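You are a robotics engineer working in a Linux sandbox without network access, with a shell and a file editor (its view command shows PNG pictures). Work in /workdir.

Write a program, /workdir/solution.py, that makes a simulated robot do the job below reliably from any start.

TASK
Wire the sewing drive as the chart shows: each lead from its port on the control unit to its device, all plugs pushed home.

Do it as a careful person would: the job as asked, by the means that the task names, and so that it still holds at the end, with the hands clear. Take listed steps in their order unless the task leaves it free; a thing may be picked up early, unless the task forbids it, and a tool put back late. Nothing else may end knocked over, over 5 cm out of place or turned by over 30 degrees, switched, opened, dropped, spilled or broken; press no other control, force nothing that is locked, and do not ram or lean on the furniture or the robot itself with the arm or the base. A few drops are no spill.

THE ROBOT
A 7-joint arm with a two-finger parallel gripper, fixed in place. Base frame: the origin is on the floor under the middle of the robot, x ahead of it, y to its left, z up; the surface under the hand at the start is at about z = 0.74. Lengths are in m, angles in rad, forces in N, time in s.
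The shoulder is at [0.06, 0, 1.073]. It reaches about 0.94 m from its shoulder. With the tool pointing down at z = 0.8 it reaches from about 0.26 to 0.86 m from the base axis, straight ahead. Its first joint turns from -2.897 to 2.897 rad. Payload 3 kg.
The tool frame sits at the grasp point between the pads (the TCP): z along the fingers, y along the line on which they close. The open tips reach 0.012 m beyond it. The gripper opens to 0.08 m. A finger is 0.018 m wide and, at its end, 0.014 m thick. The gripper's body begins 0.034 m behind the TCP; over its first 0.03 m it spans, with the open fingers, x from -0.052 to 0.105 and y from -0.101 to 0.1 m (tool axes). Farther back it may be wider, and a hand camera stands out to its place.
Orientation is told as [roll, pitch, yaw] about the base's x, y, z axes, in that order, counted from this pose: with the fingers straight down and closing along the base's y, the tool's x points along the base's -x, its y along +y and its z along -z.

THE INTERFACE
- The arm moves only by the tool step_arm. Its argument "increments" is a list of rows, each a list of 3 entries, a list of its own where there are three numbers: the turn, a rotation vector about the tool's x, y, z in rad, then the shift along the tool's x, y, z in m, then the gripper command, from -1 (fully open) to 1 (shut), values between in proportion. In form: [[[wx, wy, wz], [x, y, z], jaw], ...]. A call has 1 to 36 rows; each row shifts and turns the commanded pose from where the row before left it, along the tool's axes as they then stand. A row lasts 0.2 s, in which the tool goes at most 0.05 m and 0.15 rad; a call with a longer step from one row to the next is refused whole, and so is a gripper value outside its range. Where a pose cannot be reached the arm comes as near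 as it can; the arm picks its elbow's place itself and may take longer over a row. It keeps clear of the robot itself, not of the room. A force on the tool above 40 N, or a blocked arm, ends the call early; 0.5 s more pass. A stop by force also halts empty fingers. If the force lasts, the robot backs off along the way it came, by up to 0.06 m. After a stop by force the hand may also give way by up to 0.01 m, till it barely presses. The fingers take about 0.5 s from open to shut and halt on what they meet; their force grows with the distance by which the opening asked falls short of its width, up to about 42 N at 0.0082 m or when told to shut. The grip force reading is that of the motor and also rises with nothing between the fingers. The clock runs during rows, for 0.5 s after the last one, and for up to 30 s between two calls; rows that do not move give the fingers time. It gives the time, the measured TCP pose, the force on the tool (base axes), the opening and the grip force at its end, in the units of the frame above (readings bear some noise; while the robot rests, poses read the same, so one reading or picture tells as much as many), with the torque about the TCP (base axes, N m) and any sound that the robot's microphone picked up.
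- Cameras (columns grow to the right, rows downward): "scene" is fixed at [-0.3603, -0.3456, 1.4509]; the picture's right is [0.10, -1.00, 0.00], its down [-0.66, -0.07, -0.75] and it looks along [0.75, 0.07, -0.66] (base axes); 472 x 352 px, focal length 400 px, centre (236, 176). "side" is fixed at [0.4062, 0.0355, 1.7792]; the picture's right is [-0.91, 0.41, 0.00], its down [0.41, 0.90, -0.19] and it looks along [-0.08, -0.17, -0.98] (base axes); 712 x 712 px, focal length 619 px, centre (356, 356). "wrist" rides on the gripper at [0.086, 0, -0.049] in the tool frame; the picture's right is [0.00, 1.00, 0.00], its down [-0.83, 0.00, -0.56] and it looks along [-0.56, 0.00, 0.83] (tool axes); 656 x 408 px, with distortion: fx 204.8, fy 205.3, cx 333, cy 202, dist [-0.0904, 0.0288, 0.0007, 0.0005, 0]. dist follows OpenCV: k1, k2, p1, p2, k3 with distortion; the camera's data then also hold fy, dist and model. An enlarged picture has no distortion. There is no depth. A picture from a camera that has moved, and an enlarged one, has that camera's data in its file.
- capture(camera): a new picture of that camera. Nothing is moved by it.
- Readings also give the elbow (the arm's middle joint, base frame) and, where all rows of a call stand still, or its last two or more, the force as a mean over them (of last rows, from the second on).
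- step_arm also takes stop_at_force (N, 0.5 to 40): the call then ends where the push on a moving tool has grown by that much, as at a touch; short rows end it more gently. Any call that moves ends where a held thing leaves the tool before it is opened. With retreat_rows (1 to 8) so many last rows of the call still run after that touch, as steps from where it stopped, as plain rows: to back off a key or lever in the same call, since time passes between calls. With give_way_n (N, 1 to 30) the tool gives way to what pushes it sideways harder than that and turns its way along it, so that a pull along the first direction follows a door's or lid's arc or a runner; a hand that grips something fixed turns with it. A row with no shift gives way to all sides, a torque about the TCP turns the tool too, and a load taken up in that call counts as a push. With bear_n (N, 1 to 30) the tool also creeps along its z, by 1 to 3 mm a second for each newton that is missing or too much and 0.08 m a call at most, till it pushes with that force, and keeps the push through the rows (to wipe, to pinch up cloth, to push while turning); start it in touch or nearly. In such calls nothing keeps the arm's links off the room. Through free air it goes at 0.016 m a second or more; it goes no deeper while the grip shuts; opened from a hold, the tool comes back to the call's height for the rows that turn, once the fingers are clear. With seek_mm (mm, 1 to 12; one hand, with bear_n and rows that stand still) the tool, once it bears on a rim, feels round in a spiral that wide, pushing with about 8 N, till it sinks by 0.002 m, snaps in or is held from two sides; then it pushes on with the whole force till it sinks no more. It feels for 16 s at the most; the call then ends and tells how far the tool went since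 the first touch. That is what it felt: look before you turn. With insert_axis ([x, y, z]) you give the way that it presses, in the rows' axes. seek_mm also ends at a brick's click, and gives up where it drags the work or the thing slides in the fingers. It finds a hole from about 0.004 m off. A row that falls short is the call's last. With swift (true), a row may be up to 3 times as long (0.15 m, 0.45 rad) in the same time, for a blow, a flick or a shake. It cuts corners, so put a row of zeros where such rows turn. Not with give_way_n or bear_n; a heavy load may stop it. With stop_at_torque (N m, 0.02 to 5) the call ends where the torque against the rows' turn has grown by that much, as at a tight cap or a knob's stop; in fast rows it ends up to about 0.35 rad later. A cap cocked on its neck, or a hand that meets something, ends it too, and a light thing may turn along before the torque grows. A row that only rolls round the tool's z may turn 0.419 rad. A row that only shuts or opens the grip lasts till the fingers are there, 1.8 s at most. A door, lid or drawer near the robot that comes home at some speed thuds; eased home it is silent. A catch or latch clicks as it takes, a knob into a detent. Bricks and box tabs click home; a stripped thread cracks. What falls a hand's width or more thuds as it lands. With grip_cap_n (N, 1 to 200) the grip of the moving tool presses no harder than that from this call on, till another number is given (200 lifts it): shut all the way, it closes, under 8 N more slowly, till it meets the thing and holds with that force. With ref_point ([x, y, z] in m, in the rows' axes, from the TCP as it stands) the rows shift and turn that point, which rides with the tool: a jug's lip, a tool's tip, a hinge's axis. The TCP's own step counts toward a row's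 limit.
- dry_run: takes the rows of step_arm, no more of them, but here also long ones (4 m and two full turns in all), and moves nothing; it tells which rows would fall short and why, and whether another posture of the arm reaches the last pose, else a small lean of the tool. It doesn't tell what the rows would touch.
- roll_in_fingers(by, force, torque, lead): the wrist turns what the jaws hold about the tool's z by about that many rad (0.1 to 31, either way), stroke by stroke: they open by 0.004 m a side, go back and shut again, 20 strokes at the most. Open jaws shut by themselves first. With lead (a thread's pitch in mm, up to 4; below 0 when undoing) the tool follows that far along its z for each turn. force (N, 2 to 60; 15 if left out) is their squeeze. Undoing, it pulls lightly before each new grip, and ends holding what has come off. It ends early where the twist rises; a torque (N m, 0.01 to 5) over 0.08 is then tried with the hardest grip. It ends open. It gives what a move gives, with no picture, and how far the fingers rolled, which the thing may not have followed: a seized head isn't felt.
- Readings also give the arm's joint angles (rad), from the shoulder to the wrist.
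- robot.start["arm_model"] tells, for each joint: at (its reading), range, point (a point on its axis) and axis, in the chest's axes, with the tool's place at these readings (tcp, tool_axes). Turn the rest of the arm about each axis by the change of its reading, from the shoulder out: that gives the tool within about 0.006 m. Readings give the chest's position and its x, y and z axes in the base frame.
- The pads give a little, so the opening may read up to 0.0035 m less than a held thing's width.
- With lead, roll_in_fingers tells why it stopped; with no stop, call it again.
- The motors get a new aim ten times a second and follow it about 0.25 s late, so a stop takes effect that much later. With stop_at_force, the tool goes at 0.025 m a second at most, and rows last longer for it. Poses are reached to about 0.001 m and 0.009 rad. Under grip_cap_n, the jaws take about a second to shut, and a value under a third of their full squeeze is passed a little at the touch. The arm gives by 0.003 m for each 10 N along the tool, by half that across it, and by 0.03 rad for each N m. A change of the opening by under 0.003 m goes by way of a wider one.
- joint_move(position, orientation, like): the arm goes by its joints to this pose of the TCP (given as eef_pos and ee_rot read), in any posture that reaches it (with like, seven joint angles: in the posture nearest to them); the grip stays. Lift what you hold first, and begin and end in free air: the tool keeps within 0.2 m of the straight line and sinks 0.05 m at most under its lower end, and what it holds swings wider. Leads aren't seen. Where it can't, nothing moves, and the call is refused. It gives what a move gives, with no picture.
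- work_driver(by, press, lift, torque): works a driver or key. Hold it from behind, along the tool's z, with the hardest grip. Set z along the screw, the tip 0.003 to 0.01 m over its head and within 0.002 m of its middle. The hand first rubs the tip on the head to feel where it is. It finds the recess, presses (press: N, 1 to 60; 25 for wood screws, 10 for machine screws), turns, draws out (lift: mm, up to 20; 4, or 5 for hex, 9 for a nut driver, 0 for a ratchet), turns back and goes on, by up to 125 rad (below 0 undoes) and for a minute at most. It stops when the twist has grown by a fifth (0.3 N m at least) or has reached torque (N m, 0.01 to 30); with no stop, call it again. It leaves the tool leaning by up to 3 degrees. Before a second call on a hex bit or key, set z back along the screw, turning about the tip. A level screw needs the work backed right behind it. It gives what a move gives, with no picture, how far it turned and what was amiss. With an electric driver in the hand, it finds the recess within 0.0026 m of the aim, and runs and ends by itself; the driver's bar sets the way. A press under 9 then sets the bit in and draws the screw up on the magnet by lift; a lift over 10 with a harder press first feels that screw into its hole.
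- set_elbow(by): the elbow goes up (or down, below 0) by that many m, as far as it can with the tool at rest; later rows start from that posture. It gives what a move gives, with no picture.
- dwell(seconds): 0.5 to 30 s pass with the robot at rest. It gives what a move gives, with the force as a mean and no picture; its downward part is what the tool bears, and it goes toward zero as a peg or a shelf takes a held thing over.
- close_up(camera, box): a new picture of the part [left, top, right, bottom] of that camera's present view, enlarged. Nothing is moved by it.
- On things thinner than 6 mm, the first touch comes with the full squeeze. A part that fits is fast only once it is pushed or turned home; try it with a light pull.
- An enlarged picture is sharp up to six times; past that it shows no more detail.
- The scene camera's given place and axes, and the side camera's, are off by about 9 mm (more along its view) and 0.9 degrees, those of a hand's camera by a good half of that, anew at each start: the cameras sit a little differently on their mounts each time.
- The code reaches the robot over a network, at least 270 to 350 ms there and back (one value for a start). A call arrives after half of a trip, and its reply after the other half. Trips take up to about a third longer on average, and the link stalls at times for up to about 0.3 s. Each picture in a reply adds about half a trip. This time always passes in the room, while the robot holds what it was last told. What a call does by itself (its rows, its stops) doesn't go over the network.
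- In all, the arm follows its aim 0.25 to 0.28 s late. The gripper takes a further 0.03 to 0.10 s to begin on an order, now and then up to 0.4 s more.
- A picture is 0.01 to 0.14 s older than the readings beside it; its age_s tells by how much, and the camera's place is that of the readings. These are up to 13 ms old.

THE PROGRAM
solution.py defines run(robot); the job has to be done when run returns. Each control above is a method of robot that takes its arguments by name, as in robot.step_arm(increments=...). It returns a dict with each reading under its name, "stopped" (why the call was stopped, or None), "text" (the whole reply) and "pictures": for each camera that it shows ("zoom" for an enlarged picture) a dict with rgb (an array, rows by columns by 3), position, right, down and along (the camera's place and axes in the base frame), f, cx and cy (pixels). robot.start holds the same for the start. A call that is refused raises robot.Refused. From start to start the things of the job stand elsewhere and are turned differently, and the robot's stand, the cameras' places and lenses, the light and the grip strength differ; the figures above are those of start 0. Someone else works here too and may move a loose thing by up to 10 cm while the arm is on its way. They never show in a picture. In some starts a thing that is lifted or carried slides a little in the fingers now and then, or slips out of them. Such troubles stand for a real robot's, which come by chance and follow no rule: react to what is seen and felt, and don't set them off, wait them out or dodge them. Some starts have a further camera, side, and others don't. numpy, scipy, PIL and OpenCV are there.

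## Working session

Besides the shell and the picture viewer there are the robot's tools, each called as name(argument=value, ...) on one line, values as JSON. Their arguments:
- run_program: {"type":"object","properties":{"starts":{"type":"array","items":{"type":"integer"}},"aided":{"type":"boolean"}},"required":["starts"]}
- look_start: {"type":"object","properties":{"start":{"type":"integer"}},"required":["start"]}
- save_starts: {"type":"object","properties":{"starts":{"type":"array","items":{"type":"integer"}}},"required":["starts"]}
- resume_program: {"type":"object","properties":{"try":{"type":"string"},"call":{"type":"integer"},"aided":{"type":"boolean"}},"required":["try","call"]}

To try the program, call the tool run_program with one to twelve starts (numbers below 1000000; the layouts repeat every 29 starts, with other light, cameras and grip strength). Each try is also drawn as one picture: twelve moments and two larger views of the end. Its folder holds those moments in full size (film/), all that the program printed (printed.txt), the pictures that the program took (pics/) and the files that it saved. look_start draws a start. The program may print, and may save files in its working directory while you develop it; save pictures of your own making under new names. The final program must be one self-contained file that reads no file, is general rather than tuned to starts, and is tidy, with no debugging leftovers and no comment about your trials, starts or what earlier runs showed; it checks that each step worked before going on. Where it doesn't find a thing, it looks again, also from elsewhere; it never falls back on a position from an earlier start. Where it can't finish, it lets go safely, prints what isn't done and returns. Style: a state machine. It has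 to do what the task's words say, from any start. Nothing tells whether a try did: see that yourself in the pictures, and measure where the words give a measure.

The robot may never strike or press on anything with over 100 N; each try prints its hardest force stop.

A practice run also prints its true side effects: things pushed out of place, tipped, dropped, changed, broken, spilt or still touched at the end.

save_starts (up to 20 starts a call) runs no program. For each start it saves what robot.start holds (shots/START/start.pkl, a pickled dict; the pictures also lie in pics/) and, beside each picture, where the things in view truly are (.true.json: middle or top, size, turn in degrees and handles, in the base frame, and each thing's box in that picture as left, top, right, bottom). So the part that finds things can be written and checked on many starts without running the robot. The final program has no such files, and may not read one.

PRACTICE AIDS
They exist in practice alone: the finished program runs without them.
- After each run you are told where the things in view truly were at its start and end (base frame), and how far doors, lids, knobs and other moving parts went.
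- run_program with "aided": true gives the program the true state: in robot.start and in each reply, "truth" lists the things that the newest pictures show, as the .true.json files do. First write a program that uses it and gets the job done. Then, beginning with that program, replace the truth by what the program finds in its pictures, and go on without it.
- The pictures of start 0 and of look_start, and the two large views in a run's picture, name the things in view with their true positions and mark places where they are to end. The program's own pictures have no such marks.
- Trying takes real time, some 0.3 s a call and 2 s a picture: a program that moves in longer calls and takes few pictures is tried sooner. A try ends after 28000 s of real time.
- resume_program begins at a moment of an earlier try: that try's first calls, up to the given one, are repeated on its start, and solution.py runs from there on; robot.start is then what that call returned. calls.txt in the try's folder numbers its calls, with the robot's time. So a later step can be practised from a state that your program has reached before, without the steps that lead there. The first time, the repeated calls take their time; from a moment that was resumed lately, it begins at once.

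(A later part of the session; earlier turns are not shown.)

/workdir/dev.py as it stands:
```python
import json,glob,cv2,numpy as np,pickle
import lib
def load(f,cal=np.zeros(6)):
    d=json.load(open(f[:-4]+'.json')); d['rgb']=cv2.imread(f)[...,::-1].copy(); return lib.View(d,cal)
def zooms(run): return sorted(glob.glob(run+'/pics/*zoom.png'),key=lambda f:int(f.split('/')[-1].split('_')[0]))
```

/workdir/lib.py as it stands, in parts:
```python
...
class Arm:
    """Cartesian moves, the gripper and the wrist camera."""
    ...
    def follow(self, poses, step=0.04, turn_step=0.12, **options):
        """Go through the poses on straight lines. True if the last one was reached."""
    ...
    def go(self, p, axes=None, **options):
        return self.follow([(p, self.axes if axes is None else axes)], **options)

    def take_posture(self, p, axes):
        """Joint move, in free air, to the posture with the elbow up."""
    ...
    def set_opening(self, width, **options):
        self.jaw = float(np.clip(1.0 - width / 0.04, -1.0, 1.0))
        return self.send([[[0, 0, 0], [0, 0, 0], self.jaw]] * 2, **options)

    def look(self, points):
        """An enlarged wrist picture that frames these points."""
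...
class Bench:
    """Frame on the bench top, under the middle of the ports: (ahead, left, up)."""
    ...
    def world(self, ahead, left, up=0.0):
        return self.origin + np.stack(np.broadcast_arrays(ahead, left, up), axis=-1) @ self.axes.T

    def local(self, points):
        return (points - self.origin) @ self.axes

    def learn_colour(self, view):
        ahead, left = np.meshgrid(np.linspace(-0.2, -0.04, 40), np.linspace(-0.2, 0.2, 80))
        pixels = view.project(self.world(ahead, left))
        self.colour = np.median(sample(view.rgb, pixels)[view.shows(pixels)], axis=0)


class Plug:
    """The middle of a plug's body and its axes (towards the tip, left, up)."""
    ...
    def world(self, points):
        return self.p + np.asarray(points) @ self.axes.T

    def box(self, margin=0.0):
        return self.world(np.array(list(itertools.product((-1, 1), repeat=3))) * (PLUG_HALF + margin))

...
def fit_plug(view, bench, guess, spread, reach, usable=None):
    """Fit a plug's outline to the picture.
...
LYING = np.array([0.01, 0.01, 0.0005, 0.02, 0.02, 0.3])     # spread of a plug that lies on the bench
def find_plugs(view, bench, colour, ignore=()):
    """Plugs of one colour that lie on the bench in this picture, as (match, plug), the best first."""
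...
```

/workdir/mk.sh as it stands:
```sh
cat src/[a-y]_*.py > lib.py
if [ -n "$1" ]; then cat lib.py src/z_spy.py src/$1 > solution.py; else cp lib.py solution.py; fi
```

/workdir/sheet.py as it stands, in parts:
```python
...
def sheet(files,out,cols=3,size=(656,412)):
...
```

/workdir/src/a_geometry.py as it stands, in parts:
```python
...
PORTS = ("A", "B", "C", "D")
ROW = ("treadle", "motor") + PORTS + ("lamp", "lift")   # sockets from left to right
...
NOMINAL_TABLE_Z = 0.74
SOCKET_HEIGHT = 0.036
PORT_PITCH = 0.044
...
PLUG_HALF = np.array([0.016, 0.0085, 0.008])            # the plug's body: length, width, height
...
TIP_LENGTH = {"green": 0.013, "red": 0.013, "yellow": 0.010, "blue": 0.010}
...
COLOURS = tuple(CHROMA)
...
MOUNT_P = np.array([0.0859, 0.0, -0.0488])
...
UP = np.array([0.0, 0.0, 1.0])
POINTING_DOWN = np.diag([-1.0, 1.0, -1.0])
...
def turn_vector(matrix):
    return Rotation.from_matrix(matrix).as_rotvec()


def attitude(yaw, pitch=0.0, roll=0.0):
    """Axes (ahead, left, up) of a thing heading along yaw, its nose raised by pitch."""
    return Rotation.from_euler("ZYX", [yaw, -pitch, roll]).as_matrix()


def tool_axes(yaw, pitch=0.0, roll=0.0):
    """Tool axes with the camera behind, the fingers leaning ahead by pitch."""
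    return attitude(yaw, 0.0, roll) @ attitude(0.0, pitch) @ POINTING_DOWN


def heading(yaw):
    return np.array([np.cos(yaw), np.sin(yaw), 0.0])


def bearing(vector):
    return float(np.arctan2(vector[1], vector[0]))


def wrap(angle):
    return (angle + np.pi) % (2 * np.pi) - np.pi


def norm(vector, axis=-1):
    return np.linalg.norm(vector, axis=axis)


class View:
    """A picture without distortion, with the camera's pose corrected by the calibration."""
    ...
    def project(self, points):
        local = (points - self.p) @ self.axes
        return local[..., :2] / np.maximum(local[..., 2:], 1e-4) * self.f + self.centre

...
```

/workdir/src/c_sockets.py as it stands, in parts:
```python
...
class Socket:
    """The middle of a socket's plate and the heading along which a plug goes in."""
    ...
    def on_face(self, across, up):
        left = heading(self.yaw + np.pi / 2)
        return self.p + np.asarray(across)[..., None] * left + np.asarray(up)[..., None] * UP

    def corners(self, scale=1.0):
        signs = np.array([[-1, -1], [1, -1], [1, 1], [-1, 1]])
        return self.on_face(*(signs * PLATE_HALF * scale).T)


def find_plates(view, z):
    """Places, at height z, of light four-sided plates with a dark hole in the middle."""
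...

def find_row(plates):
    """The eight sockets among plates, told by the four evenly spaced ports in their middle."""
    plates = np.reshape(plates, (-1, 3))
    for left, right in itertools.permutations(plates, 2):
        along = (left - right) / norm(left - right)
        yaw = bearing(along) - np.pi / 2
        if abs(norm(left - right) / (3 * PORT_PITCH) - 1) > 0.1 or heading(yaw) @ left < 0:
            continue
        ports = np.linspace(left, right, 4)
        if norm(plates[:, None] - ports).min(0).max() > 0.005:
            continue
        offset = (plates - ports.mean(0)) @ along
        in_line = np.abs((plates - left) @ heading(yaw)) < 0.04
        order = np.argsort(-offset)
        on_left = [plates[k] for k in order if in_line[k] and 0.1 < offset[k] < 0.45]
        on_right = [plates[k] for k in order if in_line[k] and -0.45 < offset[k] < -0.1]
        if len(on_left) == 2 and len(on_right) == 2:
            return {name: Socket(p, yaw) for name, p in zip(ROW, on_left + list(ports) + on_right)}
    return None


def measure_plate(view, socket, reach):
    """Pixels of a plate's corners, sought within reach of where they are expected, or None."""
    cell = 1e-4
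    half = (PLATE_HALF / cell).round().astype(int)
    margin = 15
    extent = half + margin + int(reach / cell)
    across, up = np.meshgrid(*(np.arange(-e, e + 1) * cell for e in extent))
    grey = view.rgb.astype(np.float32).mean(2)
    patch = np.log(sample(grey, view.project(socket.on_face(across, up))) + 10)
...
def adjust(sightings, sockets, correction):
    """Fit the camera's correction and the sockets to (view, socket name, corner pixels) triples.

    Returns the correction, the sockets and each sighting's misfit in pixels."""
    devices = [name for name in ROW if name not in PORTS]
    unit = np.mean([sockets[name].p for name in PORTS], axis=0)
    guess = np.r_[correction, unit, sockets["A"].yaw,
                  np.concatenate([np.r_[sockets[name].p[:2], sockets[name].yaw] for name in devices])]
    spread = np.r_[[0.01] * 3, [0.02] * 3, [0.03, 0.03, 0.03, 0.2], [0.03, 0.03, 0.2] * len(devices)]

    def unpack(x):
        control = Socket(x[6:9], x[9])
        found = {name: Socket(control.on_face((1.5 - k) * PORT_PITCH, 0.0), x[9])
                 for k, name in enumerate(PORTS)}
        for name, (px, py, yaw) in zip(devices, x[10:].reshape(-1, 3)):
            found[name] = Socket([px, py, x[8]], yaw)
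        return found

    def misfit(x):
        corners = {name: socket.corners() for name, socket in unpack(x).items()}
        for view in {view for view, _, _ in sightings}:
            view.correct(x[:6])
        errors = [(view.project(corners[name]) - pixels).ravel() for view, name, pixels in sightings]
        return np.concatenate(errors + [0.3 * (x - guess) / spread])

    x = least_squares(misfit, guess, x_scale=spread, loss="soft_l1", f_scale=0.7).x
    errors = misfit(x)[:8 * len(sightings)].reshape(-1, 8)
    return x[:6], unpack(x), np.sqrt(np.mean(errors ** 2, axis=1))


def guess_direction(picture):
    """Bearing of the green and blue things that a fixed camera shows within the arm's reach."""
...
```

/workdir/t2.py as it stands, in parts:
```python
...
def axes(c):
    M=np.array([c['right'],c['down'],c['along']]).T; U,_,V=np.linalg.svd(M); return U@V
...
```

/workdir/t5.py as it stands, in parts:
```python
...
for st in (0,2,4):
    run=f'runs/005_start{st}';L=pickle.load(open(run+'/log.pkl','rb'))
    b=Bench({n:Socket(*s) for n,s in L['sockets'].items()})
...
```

View /workdir/v/a.jpg

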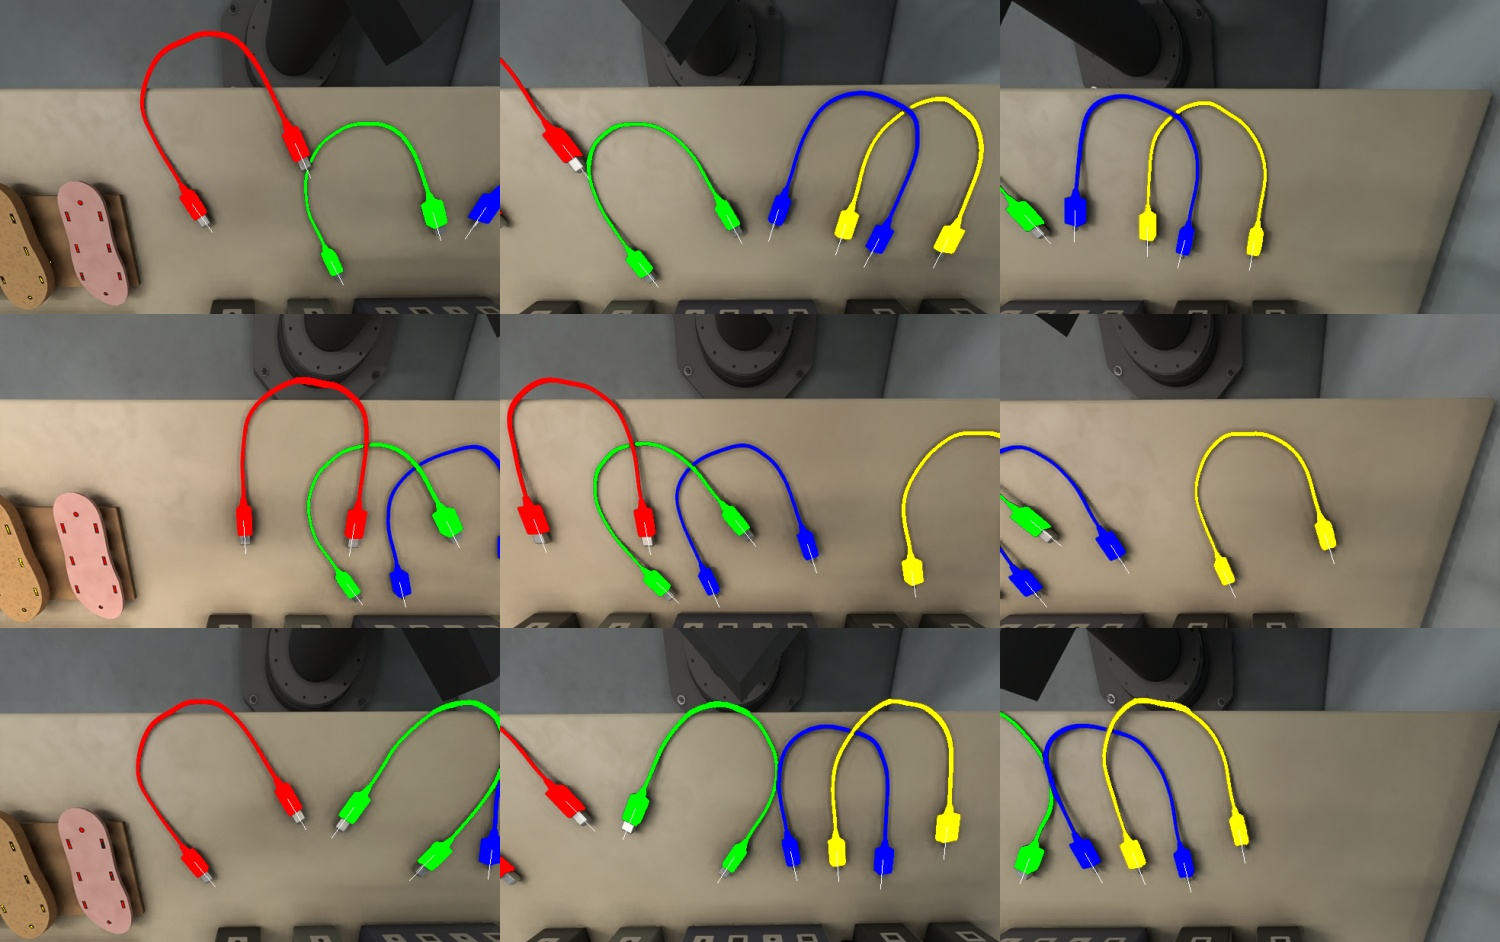

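```bash
cd /workdir; python3 - <<'E'
s=open('src/c_sockets.py').read()
a=s.index('def find_row');b=s.index('def measure_plate')
s=s[:a]+'''def find_ports(plates):
    """The control unit's ports among plates: four in a line, evenly spaced."""
    plates = np.reshape(plates, (-1, 3))
    for left, right in itertools.permutations(plates, 2):
        yaw = bearing(left - right) - np.pi / 2
        ports = np.linspace(left, right, len(PORTS))
        if (abs(norm(left - right) / (3 * PORT_PITCH) - 1) < 0.1 and heading(yaw) @ left > 0
                and norm(plates[:, None] - ports).min(0).max() < 0.005):
            return {name: Socket(p, yaw) for name, p in zip(PORTS, ports)}
    return None


'''+s[b:]
s=s.replace("devices = [name for name in ROW if name not in PORTS]","devices = [name for name in sockets if name not in PORTS]")
s=s.replace('''np.concatenate([np.r_[sockets[name].p[:2], sockets[name].yaw] for name in devices])]''','''np.ravel([np.r_[sockets[name].p[:2], sockets[name].yaw] for name in devices])]''')
open('src/c_sockets.py','w').write(s)
E
cat > src/z_spy.py <<'E'

import pickle, time
LOG = open('log.txt', 'w')
def log(*a):
    print(*a, file=LOG); LOG.flush()
class Spy:
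    def __init__(s, robot):
        s._r = robot; s.start = robot.start; s.Refused = robot.Refused; s.n = 0; s.truth=None
    def __getattr__(s, name):
        fn = getattr(s._r, name)
        def call(**kw):
            try: r = fn(**kw)
            except s.Refused as e:
                log('   REFUSED', name, e); raise
            s.n += 1
            if 'truth' in r and r.get('pictures'): s.truth = r['truth']
            if 'eef_pos' in r:
                extra = [l for l in r['text'].split('\n') if l.split(':')[0] not in ('time','eef_pos','ee_rot','force','ft_torque','width','grasp_force','joint angles','elbow',"joints allow a turn about the tool's z of",'chest position','chest axes')]
                log('   #%d %s t=%s p=%s q=%s F=%s w=%s %s' % (s.n, name, r['time'], r['eef_pos'], np.round(r['joint angles'],2).tolist(), r['force'], r['width'], extra or ''))
            elif 'pictures' in r:
                for c, p in r['pictures'].items():
                    pickle.dump((s.n, c, {k: v for k, v in p.items() if k != 'rgb'}, cv2.imencode('.png', np.asarray(p['rgb'])[..., ::-1])[1], r.get('truth')), PICS); PICS.flush()
                log('   #%d %s %s' % (s.n, name, kw.get('camera')))
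            return r
        return call
PICS = open('pics.pkl', 'wb')
E
cat > src/z_prims.py <<'E'
class W:
    def __init__(s, robot):
        s.robot = robot; s.arm = arm = Arm(robot)
        yaw = guess_direction(robot.start['pictures']['scene'])
        arm.take_posture(0.40*heading(yaw)+1.0*UP, tool_axes(yaw))
        z = NOMINAL_TABLE_Z + SOCKET_HEIGHT
        c = 0.52*heading(yaw) + z*UP
        v = arm.look([c + a*heading(yaw) + b*heading(yaw+np.pi/2) for a in (-.1,.1) for b in (-.22,.22)])
        s.sockets = find_ports(find_plates(v, z))
        views = []
        def visit(X, pts, az, el, d, pitch, roll):
            y = s.sockets['A'].yaw + az
            R = tool_axes(y, pitch, roll)
            arm.go(X - d*attitude(y, -el)[:,0] - R@MOUNT_P, R)
            return arm.look(pts)
        def adj(reach):
            S = [(v, n, measure_plate(v, s.sockets[n], reach)) for v, names in views for n in names]
            S = [x for x in S if x[2] is not None]
            arm.correction, s.sockets, err = adjust(S, s.sockets, arm.correction)
            log('cal', arm.correction.round(4), len(S), err.max().round(2))
        X = np.mean([s.sockets[n].p for n in PORTS], 0)
        for spec in [(.45,.85,.175,.1,.3),(.2,.97,.16,-.15,-.25),(0,.75,.17,.15,0),(-.45,.85,.175,.1,-.3),(-.2,.97,.16,-.15,.25)]:
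            views.append((visit(X, [s.sockets[n].corners(1.8) for n in PORTS], *spec), PORTS))
        adj(0.012)
        mid = Socket(np.mean([s.sockets[n].p for n in PORTS], 0), s.sockets['A'].yaw)
        for names, side in ((ROW[:2], 1), (ROW[-2:], -1)):
            v = visit(mid.on_face(side*0.22, 0), mid.on_face(side*np.array([.12,.32]), [-.03,.03]), 0, .85, .17, 0, 0)
            P = [p for p in find_plates(v, mid.p[2]) if abs((p-mid.p)@heading(mid.yaw)) < 0.03 and side*(p-mid.p)@heading(mid.yaw+np.pi/2) > 0.1]
            P.sort(key=lambda p: -p@heading(mid.yaw+np.pi/2)); assert len(P) == 2
            for n, p in zip(names, P): s.sockets[n] = Socket(p, mid.yaw)
            views.append((v, names))
        adj(0.003)
        s.b = Bench(s.sockets)
        for n, k in s.sockets.items(): log(n, s.b.local(k.p).round(4), round(k.yaw-s.b.yaw, 4))
        pickle.dump(dict(cal=arm.correction, sockets={n:(k.p,k.yaw) for n,k in s.sockets.items()}), open('log.pkl','wb'))
        s.home = []
    def survey(s, us=(0, -0.24, 0.24)):
        b, arm = s.b, s.arm; found = {c: [] for c in COLOURS}
        for u in us:
            arm.go(b.world(-0.11, u, 0.21), tool_axes(b.yaw, -0.2))
            v = arm.look([b.world(a, u+c) for a in (-.32,.02) for c in (-.2,.2)])
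            if b.colour is None: b.learn_colour(v)
            for c in COLOURS: found[c] += find_plugs(v, b, c, s.home)
        out = {}
        for c in COLOURS:
            out[c] = []
            for m, p in sorted(found[c], key=lambda x: -x[0]):
                if all(norm(p.p-o.p) > 0.014 for o in out[c]): out[c].append(p)
            out[c].sort(key=lambda p: -b.local(p.p)[1])
            log('survey', c, [(b.local(p.p)[:2].round(3).tolist(), round(np.degrees(wrap(p.yaw-b.yaw)))) for p in out[c]])
        return out
    def truth(s, colour):
        log('  truth', [(s.b.local(np.array(t['centre'])).round(4).tolist(), round(np.degrees(wrap(np.radians(t['yaw']+90)-s.b.yaw))), t['tilt'], t['foot_top_z']) for t in s.robot.truth or [] if t['name'] == colour+' plug'])
    def grasp(s, plug, pitch=0.0):
        arm, b = s.arm, s.b
        R = tool_axes(plug.yaw, pitch); arm.jaw = 1 - 0.028/0.04
        arm.follow([(plug.p + 0.11*UP, R), (plug.p + 0.05*UP, R)])
        v = arm.look(plug.box(0.012))
        plug, met = fit_plug(v, b, plug, LYING, 0.004); log('pregrasp', b.local(plug.p).round(4), met)
        R = tool_axes(plug.yaw, pitch); p = plug.world([-0.002, 0, 0]); p[2] = b.z + 0.017
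        arm.follow([(p + 0.02*UP, R), (p, R)], step=0.01, stop_at_force=6)
        arm.set_opening(0); log('width', arm.width)
        s.rel = Plug(plug.colour, (plug.p - p) @ R, R.T @ plug.axes)
    def held(s):
        arm = s.arm
        g = Plug(s.rel.colour, arm.p + arm.axes @ s.rel.p, arm.axes @ s.rel.axes)
        v = arm.look(g.box(0.006))
        g = Plug(s.rel.colour, arm.p + arm.axes @ s.rel.p, arm.axes @ s.rel.axes)
        def usable(P):
            q = (P - arm.p) @ arm.axes
            return (np.abs(q[:,1]) < 0.0065) | (q[:,0] > 0.010)
        p, met = fit_plug(v, s.b, g, np.array([.004,.001,.004,.01,.2,.01]), 0.003, usable)
        s.rel = Plug(p.colour, (p.p - arm.p) @ arm.axes, arm.axes.T @ p.axes)
        log('held', (s.rel.p*1e3).round(2), turn_vector(POINTING_DOWN @ s.rel.axes).round(3), round(met,2)); s.truth(p.colour)
        return p
    def tool_for(s, p, axes):
        R = axes @ s.rel.axes.T
        return p - R @ s.rel.p, R
    def insert(s, name):
        arm, k = s.arm, s.sockets[name]; c = s.rel.colour
        n = heading(s.b.yaw); A = attitude(s.b.yaw)
        at = lambda gap: k.p - (PLUG_HALF[0] + gap)*n
        arm.go(*s.tool_for(at(TIP_LENGTH[c]+0.006), A), step=0.02)
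        for _ in range(3):
            p = s.held()
            tip = (p.world([PLUG_HALF[0]+TIP_LENGTH[c],0,0]) - k.p) @ A
            log('tip err', (tip*1e3).round(2), turn_vector(A.T@p.axes).round(3))
            if norm(tip[1:]) < 0.0004: break
            arm.go(*s.tool_for(at(TIP_LENGTH[c]+0.004), A))
        for F in (3, 6, 20):
            arm.go(*s.tool_for(at(-0.003), A), step=0.002, stop_at_force=F)
            p = s.held(); log('pushed', F, ((p.p - at(0)) @ A*1e3).round(2), arm.force @ A)
        arm.go(arm.p - 0.003*n, step=0.001, stop_at_force=3)
        p = s.held(); log('pulled', ((p.p - at(0)) @ A*1e3).round(2), arm.force @ A)
        arm.set_opening(0.026)
        arm.go(arm.p + 0.04*UP, step=0.02)
        v = arm.look(p.box(0.012))
        p, met = fit_plug(v, s.b, Plug(c, at(0), A), np.array([.005,.001,.001,.05,.05,.05]), 0.004)
        log('home', ((p.p - at(0)) @ A*1e3).round(2), met); s.truth(c)
        s.home.append(p)
        arm.go(arm.p + 0.04*UP - 0.05*n)
E
cat src/z_prims.py > src/z_dev2.py; cat >> src/z_dev2.py <<'E'
def run(robot):
    robot = Spy(robot); w = W(robot); arm, b = w.arm, w.b
    arm.go(b.world(-0.05, -0.25, 0.24), tool_axes(b.yaw+0.8))
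    arm.go(b.world(0.03, -0.27, 0.2), tool_axes(b.yaw+np.pi/2, 0.2)); arm.look([b.world(a,-0.16,h) for a in (-.03,.15) for h in (0,.16)])
    arm.go(b.world(-0.05, -0.0, 0.24), tool_axes(b.yaw+np.pi/2, 0.2))
    arm.go(b.world(0.03, 0.05, 0.17), tool_axes(b.yaw+np.pi/2, 0.2)); arm.look([b.world(a,0.17,h) for a in (-.03,.15) for h in (0,.1)])
    arm.go(b.world(-0.02, -0.12, 0.25), tool_axes(b.yaw, -0.4)); arm.look([b.world(a,u,0.06) for a in (-.03,.15) for u in (-.3,.0)])
    arm.go(b.world(-0.02, 0.15, 0.25), tool_axes(b.yaw, -0.4)); arm.look([b.world(a,u,0.06) for a in (-.03,.15) for u in (.3,.0)])
    sc = View(robot.start['pictures']['scene'])
    X = b.world(-0.15, 0, 0.2)
    for dy in (np.pi/2, 0):
        arm.go(X, tool_axes(bearing(X - sc.p) + dy - (np.pi if dy else 0)*(wrap(bearing(X - sc.p) + dy - b.yaw) > 2.5)))
        u = sc.project(X + 0.05*UP); h = 0.16*sc.f/norm(X - sc.p)
        robot.close_up(camera='scene', box=[int(u[0]-h), int(u[1]-h*.75), int(u[0]+h), int(u[1]+h*.75)])
        log('handpose', arm.p.tolist(), arm.axes.tolist())
    P = w.survey()
    w.grasp(P['green'][0]); arm.go(arm.p + 0.07*UP, step=0.02); w.held()
    arm.follow([w.tool_for(b.world(-0.17, 0.275, 0.08), attitude(b.yaw+0.6)), w.tool_for(b.world(-0.07, 0.275, 0.045), attitude(b.yaw))], step=0.02)
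    w.insert('treadle')
    P = w.survey((0.15,-0.1)); w.truth('green')
    w.grasp(P['green'][-1]); arm.go(arm.p + 0.05*UP, step=0.02); w.held()
    arm.follow([w.tool_for(b.world(-0.08, 0.066, 0.05), attitude(b.yaw))], step=0.02)
    w.insert('A')
    w.survey((0.15,))
E
sh mk.sh z_dev2.py
cat >> dev.py <<'E'
def pics(run,cal=None):
    if cal is None:
        try: cal=pickle.load(open(run+'/log.pkl','rb'))['cal']
        except Exception: cal=np.zeros(6)
    out={};f=open(run+'/pics.pkl','rb')
    while True:
        try: n,c,d,png,truth=pickle.load(f)
        except Exception: break
        d['rgb']=cv2.imdecode(png,1)[...,::-1].copy(); v=lib.View(d,cal if d['rgb'].shape[1]==656 else np.zeros(6)); v.truth=truth; out[n]=v
    return out
def bench(run):
    L=pickle.load(open(run+'/log.pkl','rb')); S={n:lib.Socket(*s) for n,s in L['sockets'].items()}
    b=lib.Bench(S); b.colour=L.get('colour'); return b,S
def show(run,ns,cols=3,w=560,out='v/a.jpg'):
    from sheet import sheet
    P=pics(run);ims=[]
    for n in ns:
        im=P[n].rgb[...,::-1].copy();cv2.putText(im,str(n),(4,22),0,0.8,(0,255,255),2);ims.append(im)
    sheet(ims,out,cols,(w,w*412//656))
E
```

```text
(no output)
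```

run_program(starts=[2], aided=true)

```text
start 2: the program ran to its end; ended at 144 s after 86 calls; force stops 0; side effects: none; picture: runs/006_start2/film.png
truly, at the start (base frame, m): green lead middle [0.388, 0.219, 0.744]; green plug middle [0.334, 0.319, 0.748], turned -6.0 degrees; green plug middle [0.463, 0.304, 0.748], turned -6.0 degrees; yellow lead middle [0.126, 0.463, 0.743]; yellow plug middle [0.104, 0.573, 0.748], turned -24.0 degrees; yellow plug middle [0.223, 0.519, 0.748], turned -24.0 degrees; red lead middle [0.391, 0.133, 0.745]; red plug middle [0.411, 0.246, 0.748], turned -44.0 degrees; red plug middle [0.5, 0.153, 0.748], turned -43.0 degrees; blue lead middle [0.319, 0.29, 0.743]; blue plug middle [0.294, 0.399, 0.748], turned -23.0 degrees; blue plug middle [0.414, 0.348, 0.748], turned -23.0 degrees
truly, at the end (base frame, m): green lead middle [0.231, 0.471, 0.764]; green plug middle [0.213, 0.601, 0.776], turned -43.0 degrees; green plug middle [0.36, 0.453, 0.776], turned -45.0 degrees; yellow lead middle [0.126, 0.463, 0.743]; yellow plug middle [0.104, 0.573, 0.748], turned -24.0 degrees; yellow plug middle [0.223, 0.519, 0.748], turned -24.0 degrees; red lead middle [0.346, 0.31, 0.763]; red plug middle [0.337, 0.464, 0.758], turned -21.0 degrees; red plug middle [0.454, 0.192, 0.748], turned -121.0 degrees; blue lead middle [0.228, 0.377, 0.743]; blue plug middle [0.289, 0.425, 0.748], turned -93.0 degrees; blue plug middle [0.324, 0.405, 0.748], turned -44.0 degrees; wiring chart middle [0.63, 0.634, 0.873], turned -49.0 degrees
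```

```bash
cd /workdir; grep -v close_up runs/006_start2/log.txt | sed -e 's/ p=\[[^]]*\]//' -e 's/ t=[0-9.]*//' | awk 'NR>6' | cut -c1-210 | grep -v "^   #[0-9]* step_arm q=.*w=0.08 $" | grep -v truth | head -120; grep -n close_up runs/006_start2/log.txt | awk '{printf "%s ",$2}'
```

```text
cal [-0.0007  0.0014 -0.0056  0.0067 -0.0029  0.0039] 19 0.45
cal [-0.0007  0.0012 -0.0056  0.0055 -0.003   0.0042] 22 0.46
A [0.0001 0.066  0.036 ] -0.0019
B [0.    0.022 0.036] -0.0019
C [-0.    -0.022  0.036] -0.0019
D [-0.0001 -0.066   0.036 ] -0.0019
treadle [-2.000e-04  2.749e-01  3.600e-02] -0.0003
motor [-0.0005  0.1751  0.036 ] -0.0075
lamp [ 0.    -0.16   0.036] -0.0001
lift [-2.00e-04 -2.65e-01  3.60e-02] -0.0008
handpose [0.3105, 0.3098, 0.94] [[-0.9635036830882489, -0.2676938694319316, -0.0008030840175492928], [-0.26769507405886134, 0.9634993473249267, 0.0028905067135001237], [0.0, 0.002999995500002025, -0.99999550000
handpose [0.3106, 0.3121, 0.9385] [[0.27751168974414897, -0.9607166346233423, -0.0032878584741695333], [-0.960720178855779, -0.2775023389222724, -0.003031473567058844], [0.0019999986666669333, 0.003999981333365
survey green [([-0.129, -0.011], 39), ([-0.048, -0.113], 40)]
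survey yellow [([-0.111, 0.332], 23), ([-0.064, 0.21], 22)]
survey red [([-0.127, -0.117], 1), ([-0.13, -0.245], 2)]
survey blue [([-0.099, 0.074], 24), ([-0.05, -0.046], 24)]
   #37 step_arm q=[0.96, 0.26, -0.08, 2.64, 0.09, 0.24, -0.68] F=[-0.1, -0.2, 0.1] w=0.0282 
pregrasp [-0.129  -0.011   0.0077] 0.9245283018867925
   #39 step_arm q=[0.95, 0.39, -0.05, 2.62, 0.17, 0.13, -0.73] F=[-0.4, 0.6, -0.1] w=0.0282 
   #40 step_arm q=[0.95, 0.39, -0.05, 2.62, 0.16, 0.13, -0.73] F=[0.7, -0.1, -0.2] w=0.016 ['mean force: [-0.13, 0.04, 0.02]']
width 0.016
   #41 step_arm q=[1.0, 0.15, -0.13, 2.67, 0.07, 0.32, -0.65] F=[-0.4, -0.7, -0.8] w=0.016 
held [-2.46 -0.1   9.25] [0.001 0.018 0.   ] 0.87
   #43 step_arm q=[1.49, 0.54, -0.11, 2.13, 0.1, 0.46, 0.52] F=[-0.4, 0.4, 0.1] w=0.016 
   #44 step_arm q=[1.45, 0.61, -0.1, 2.01, 0.1, 0.5, 0.49] F=[0.3, 0.1, 0.0] w=0.016 
held [-2.12 -0.12  9.02] [0.001 0.022 0.   ] 0.87
tip err [-5.73  0.04  0.34] [ 0.002  0.004 -0.004]
   #46 step_arm q=[1.45, 0.63, -0.11, 1.99, 0.1, 0.51, 0.5] F=[0.4, -0.3, 0.8] w=0.016 ["stopped in row 6: the force on the tool changed by as much as was asked; the commanded pose now lies on the row's line, a
held [-2.1  -0.12  9.02] [0.001 0.023 0.   ] 0.87
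pushed 3 [-11.32  -0.12  -0.06] [ 0.07069952 -0.49497634  0.8       ]
   #48 step_arm q=[1.44, 0.64, -0.11, 1.96, 0.1, 0.53, 0.49] F=[0.2, 0.6, -1.3] w=0.016 ["stopped in row 6: the force on the tool changed by as much as was asked; the commanded pose now lies on the row's line, 
held [-2.07 -0.12  9.  ] [0.001 0.023 0.   ] 0.87
pushed 6 [-5.08  0.29  0.17] [ 0.5656918   0.28282996 -1.3       ]
   #50 step_arm q=[1.43, 0.65, -0.1, 1.95, 0.1, 0.53, 0.48] F=[-5.1, -6.8, 1.6] w=0.016 ['heard: snap']
held [-2.05 -0.12  9.02] [0.001 0.026 0.   ] 0.87
pushed 20 [-0.28  0.3  -0.14] [-8.4145978 -1.2018918  1.6      ]
   #52 step_arm q=[1.43, 0.65, -0.1, 1.95, 0.1, 0.53, 0.48] F=[-1.7, -0.9, 0.7] w=0.016 
held [-2.05 -0.11  9.01] [0.001 0.026 0.   ] 0.87
pulled [-0.19  0.37 -0.07] [-1.83846488  0.56572688  0.7       ]
   #54 step_arm q=[1.43, 0.65, -0.1, 1.95, 0.1, 0.52, 0.48] F=[-0.4, -0.2, 0.2] w=0.0259 ['mean force: [0.05, 0.21, 0.04]']
   #55 step_arm q=[1.44, 0.56, -0.11, 1.98, 0.08, 0.59, 0.49] F=[-0.4, -0.3, 0.3] w=0.0259 
home [ 0.18 -0.4  -0.16] 0.9245283018867925
   #57 step_arm q=[1.48, 0.38, -0.11, 2.15, 0.05, 0.59, 0.55] F=[-0.1, 0.2, -0.5] w=0.0259 
   #58 step_arm q=[1.32, 0.06, -0.14, 2.31, 0.1, 0.96, 0.32] F=[-0.4, 0.6, 0.0] w=0.0259 
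   #60 step_arm q=[1.03, -0.04, -0.37, 2.42, -0.04, 0.96, -0.09] F=[-0.1, -1.1, -0.2] w=0.0259 
survey green [([-0.166, 0.017], 95), ([-0.164, 0.003], -85)]
survey yellow [([-0.111, 0.331], 22), ([-0.065, 0.21], 21)]
survey red [([-0.147, 0.046], 17), ([-0.143, -0.201], -43)]
survey blue [([-0.09, 0.091], -46), ([-0.07, 0.056], -6)]
   #62 step_arm q=[1.14, 0.21, -0.19, 2.75, 0.2, 0.19, 1.45] F=[-0.2, 0.8, 0.9] w=0.0282 
pregrasp [-0.1643  0.0023  0.0077] 0.9245283018867925
   #64 step_arm q=[1.04, 0.36, -0.07, 2.7, 0.29, 0.08, 1.39] F=[0.3, -0.1, 0.6] w=0.0282 
   #65 step_arm q=[1.03, 0.36, -0.06, 2.7, 0.3, 0.08, 1.38] F=[0.4, -0.8, -0.5] w=0.0161 ['mean force: [-0.01, -0.23, 0.53]']
width 0.0161
   #66 step_arm q=[1.16, 0.17, -0.21, 2.75, 0.18, 0.22, 1.47] F=[0.1, 0.9, -0.5] w=0.0161 
held [-1.29 -0.26  8.2 ] [-0.002 -0.03   0.001] 0.69
   #68 step_arm q=[0.9, 0.36, 0.1, 2.43, -0.07, 0.38, 0.28] F=[0.3, 0.7, -0.7] w=0.0161 
   #69 step_arm q=[0.9, 0.48, 0.09, 2.27, -0.08, 0.42, 0.26] F=[0.5, -0.5, -0.9] w=0.0161 
held [-0.99 -0.16  8.11] [-0.001 -0.037  0.   ] 0.81
tip err [-6.15  1.25 -0.69] [ 0.    -0.007  0.001]
   #71 step_arm q=[0.89, 0.48, 0.09, 2.26, -0.08, 0.45, 0.26] F=[-0.1, -0.1, -0.9] w=0.0161 
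held [-1.08 -0.16  8.19] [-0.002 -0.037  0.   ] 0.86
tip err [-4.08 -0.    0.38] [-0.003  0.005  0.   ]
   #73 step_arm q=[0.89, 0.49, 0.09, 2.24, -0.08, 0.46, 0.26] F=[-0.3, -0.9, 0.6] w=0.0161 ["stopped in row 5: the force on the tool changed by as much as was asked; the commanded pose now lies on the row's lin
held [-0.9  -0.14  8.08] [-0.001 -0.032 -0.   ] 0.81
pushed 3 [-1.107e+01 -2.600e-01 -1.000e-02] [-0.8485377  -0.42424494  0.6       ]
   #75 step_arm q=[0.89, 0.5, 0.09, 2.22, -0.08, 0.45, 0.25] F=[1.2, 2.2, 1.2] w=0.0161 ["stopped in row 6: the force on the tool changed by as much as was asked; the commanded pose now lies on the row's line, 
held [-0.9  -0.14  8.06] [-0.001 -0.032 -0.   ] 0.81
pushed 6 [-5.04 -0.11 -0.35] [2.404179   0.70705257 1.2       ]
   #77 step_arm q=[0.88, 0.51, 0.09, 2.2, -0.08, 0.47, 0.25] F=[-5.5, -6.1, -0.4] w=0.0161 ['heard: snap']
held [-0.99 -0.16  8.15] [-0.002 -0.031 -0.   ] 0.86
pushed 20 [-0.   -0.1  -0.15] [-8.20244823 -0.42407913 -0.4       ]
   #79 step_arm q=[0.89, 0.51, 0.09, 2.2, -0.08, 0.46, 0.25] F=[-1.0, -0.1, -0.5] w=0.0161 ["stopped in row 3: the force on the tool changed by as much as was asked; the commanded pose now lies on the row's lin
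held [-1.   -0.15  8.18] [-0.003 -0.028 -0.   ] 0.86
pulled [-0.04 -0.16 -0.34] [-0.77780311  0.63641364 -0.5       ]
   #81 step_arm q=[0.89, 0.51, 0.09, 2.21, -0.08, 0.46, 0.25] F=[-0.3, 0.6, 0.4] w=0.0261 ['mean force: [0.02, 0.26, -0.11]']
   #82 step_arm q=[0.87, 0.41, 0.11, 2.23, -0.07, 0.54, 0.24] F=[-0.5, -0.1, -0.6] w=0.0261 
home [-0.12  0.14 -0.35] 0.9339622641509434
   #84 step_arm q=[0.87, 0.21, 0.13, 2.41, -0.04, 0.55, 0.24] F=[-0.2, -0.8, -0.6] w=0.0261 
   #85 step_arm q=[0.94, 0.06, 0.24, 2.31, 0.07, 0.96, 0.35] F=[0.7, -0.1, 0.1] w=0.0261 
survey green []
survey yellow [([-0.11, 0.332], 22), ([-0.064, 0.21], 22)]
survey red [([-0.017, 0.087], 57)]
survey blue [([-0.084, 0.096], -44), ([-0.075, 0.056], -11)]
#2 #4 #6 #8 #10 #12 #14 #16 #19 #22 #24 #26 #28 #30 #32 #34 #36 #38 #42 #45 #47 #49 #51 #53 #56 #59 #61 #63 #67 #70 #72 #74 #76 #78 #80 #83 #86 
```

```bash
cd /workdir; grep -E "#(46|79) " runs/006_start2/log.txt | cut -c100-600; python3 -c "
from dev import *
show('runs/006_start2',[19,22,24,26,28,30,45,59,61,70,83,86])"
```

```text
, -0.3, 0.8] w=0.016 ["stopped in row 6: the force on the tool changed by as much as was asked; the commanded pose now lies on the row's line, as far along as the tool got"]
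-1.0, -0.1, -0.5] w=0.0161 ["stopped in row 3: the force on the tool changed by as much as was asked; the commanded pose now lies on the row's line, as far along as the tool got"]
```

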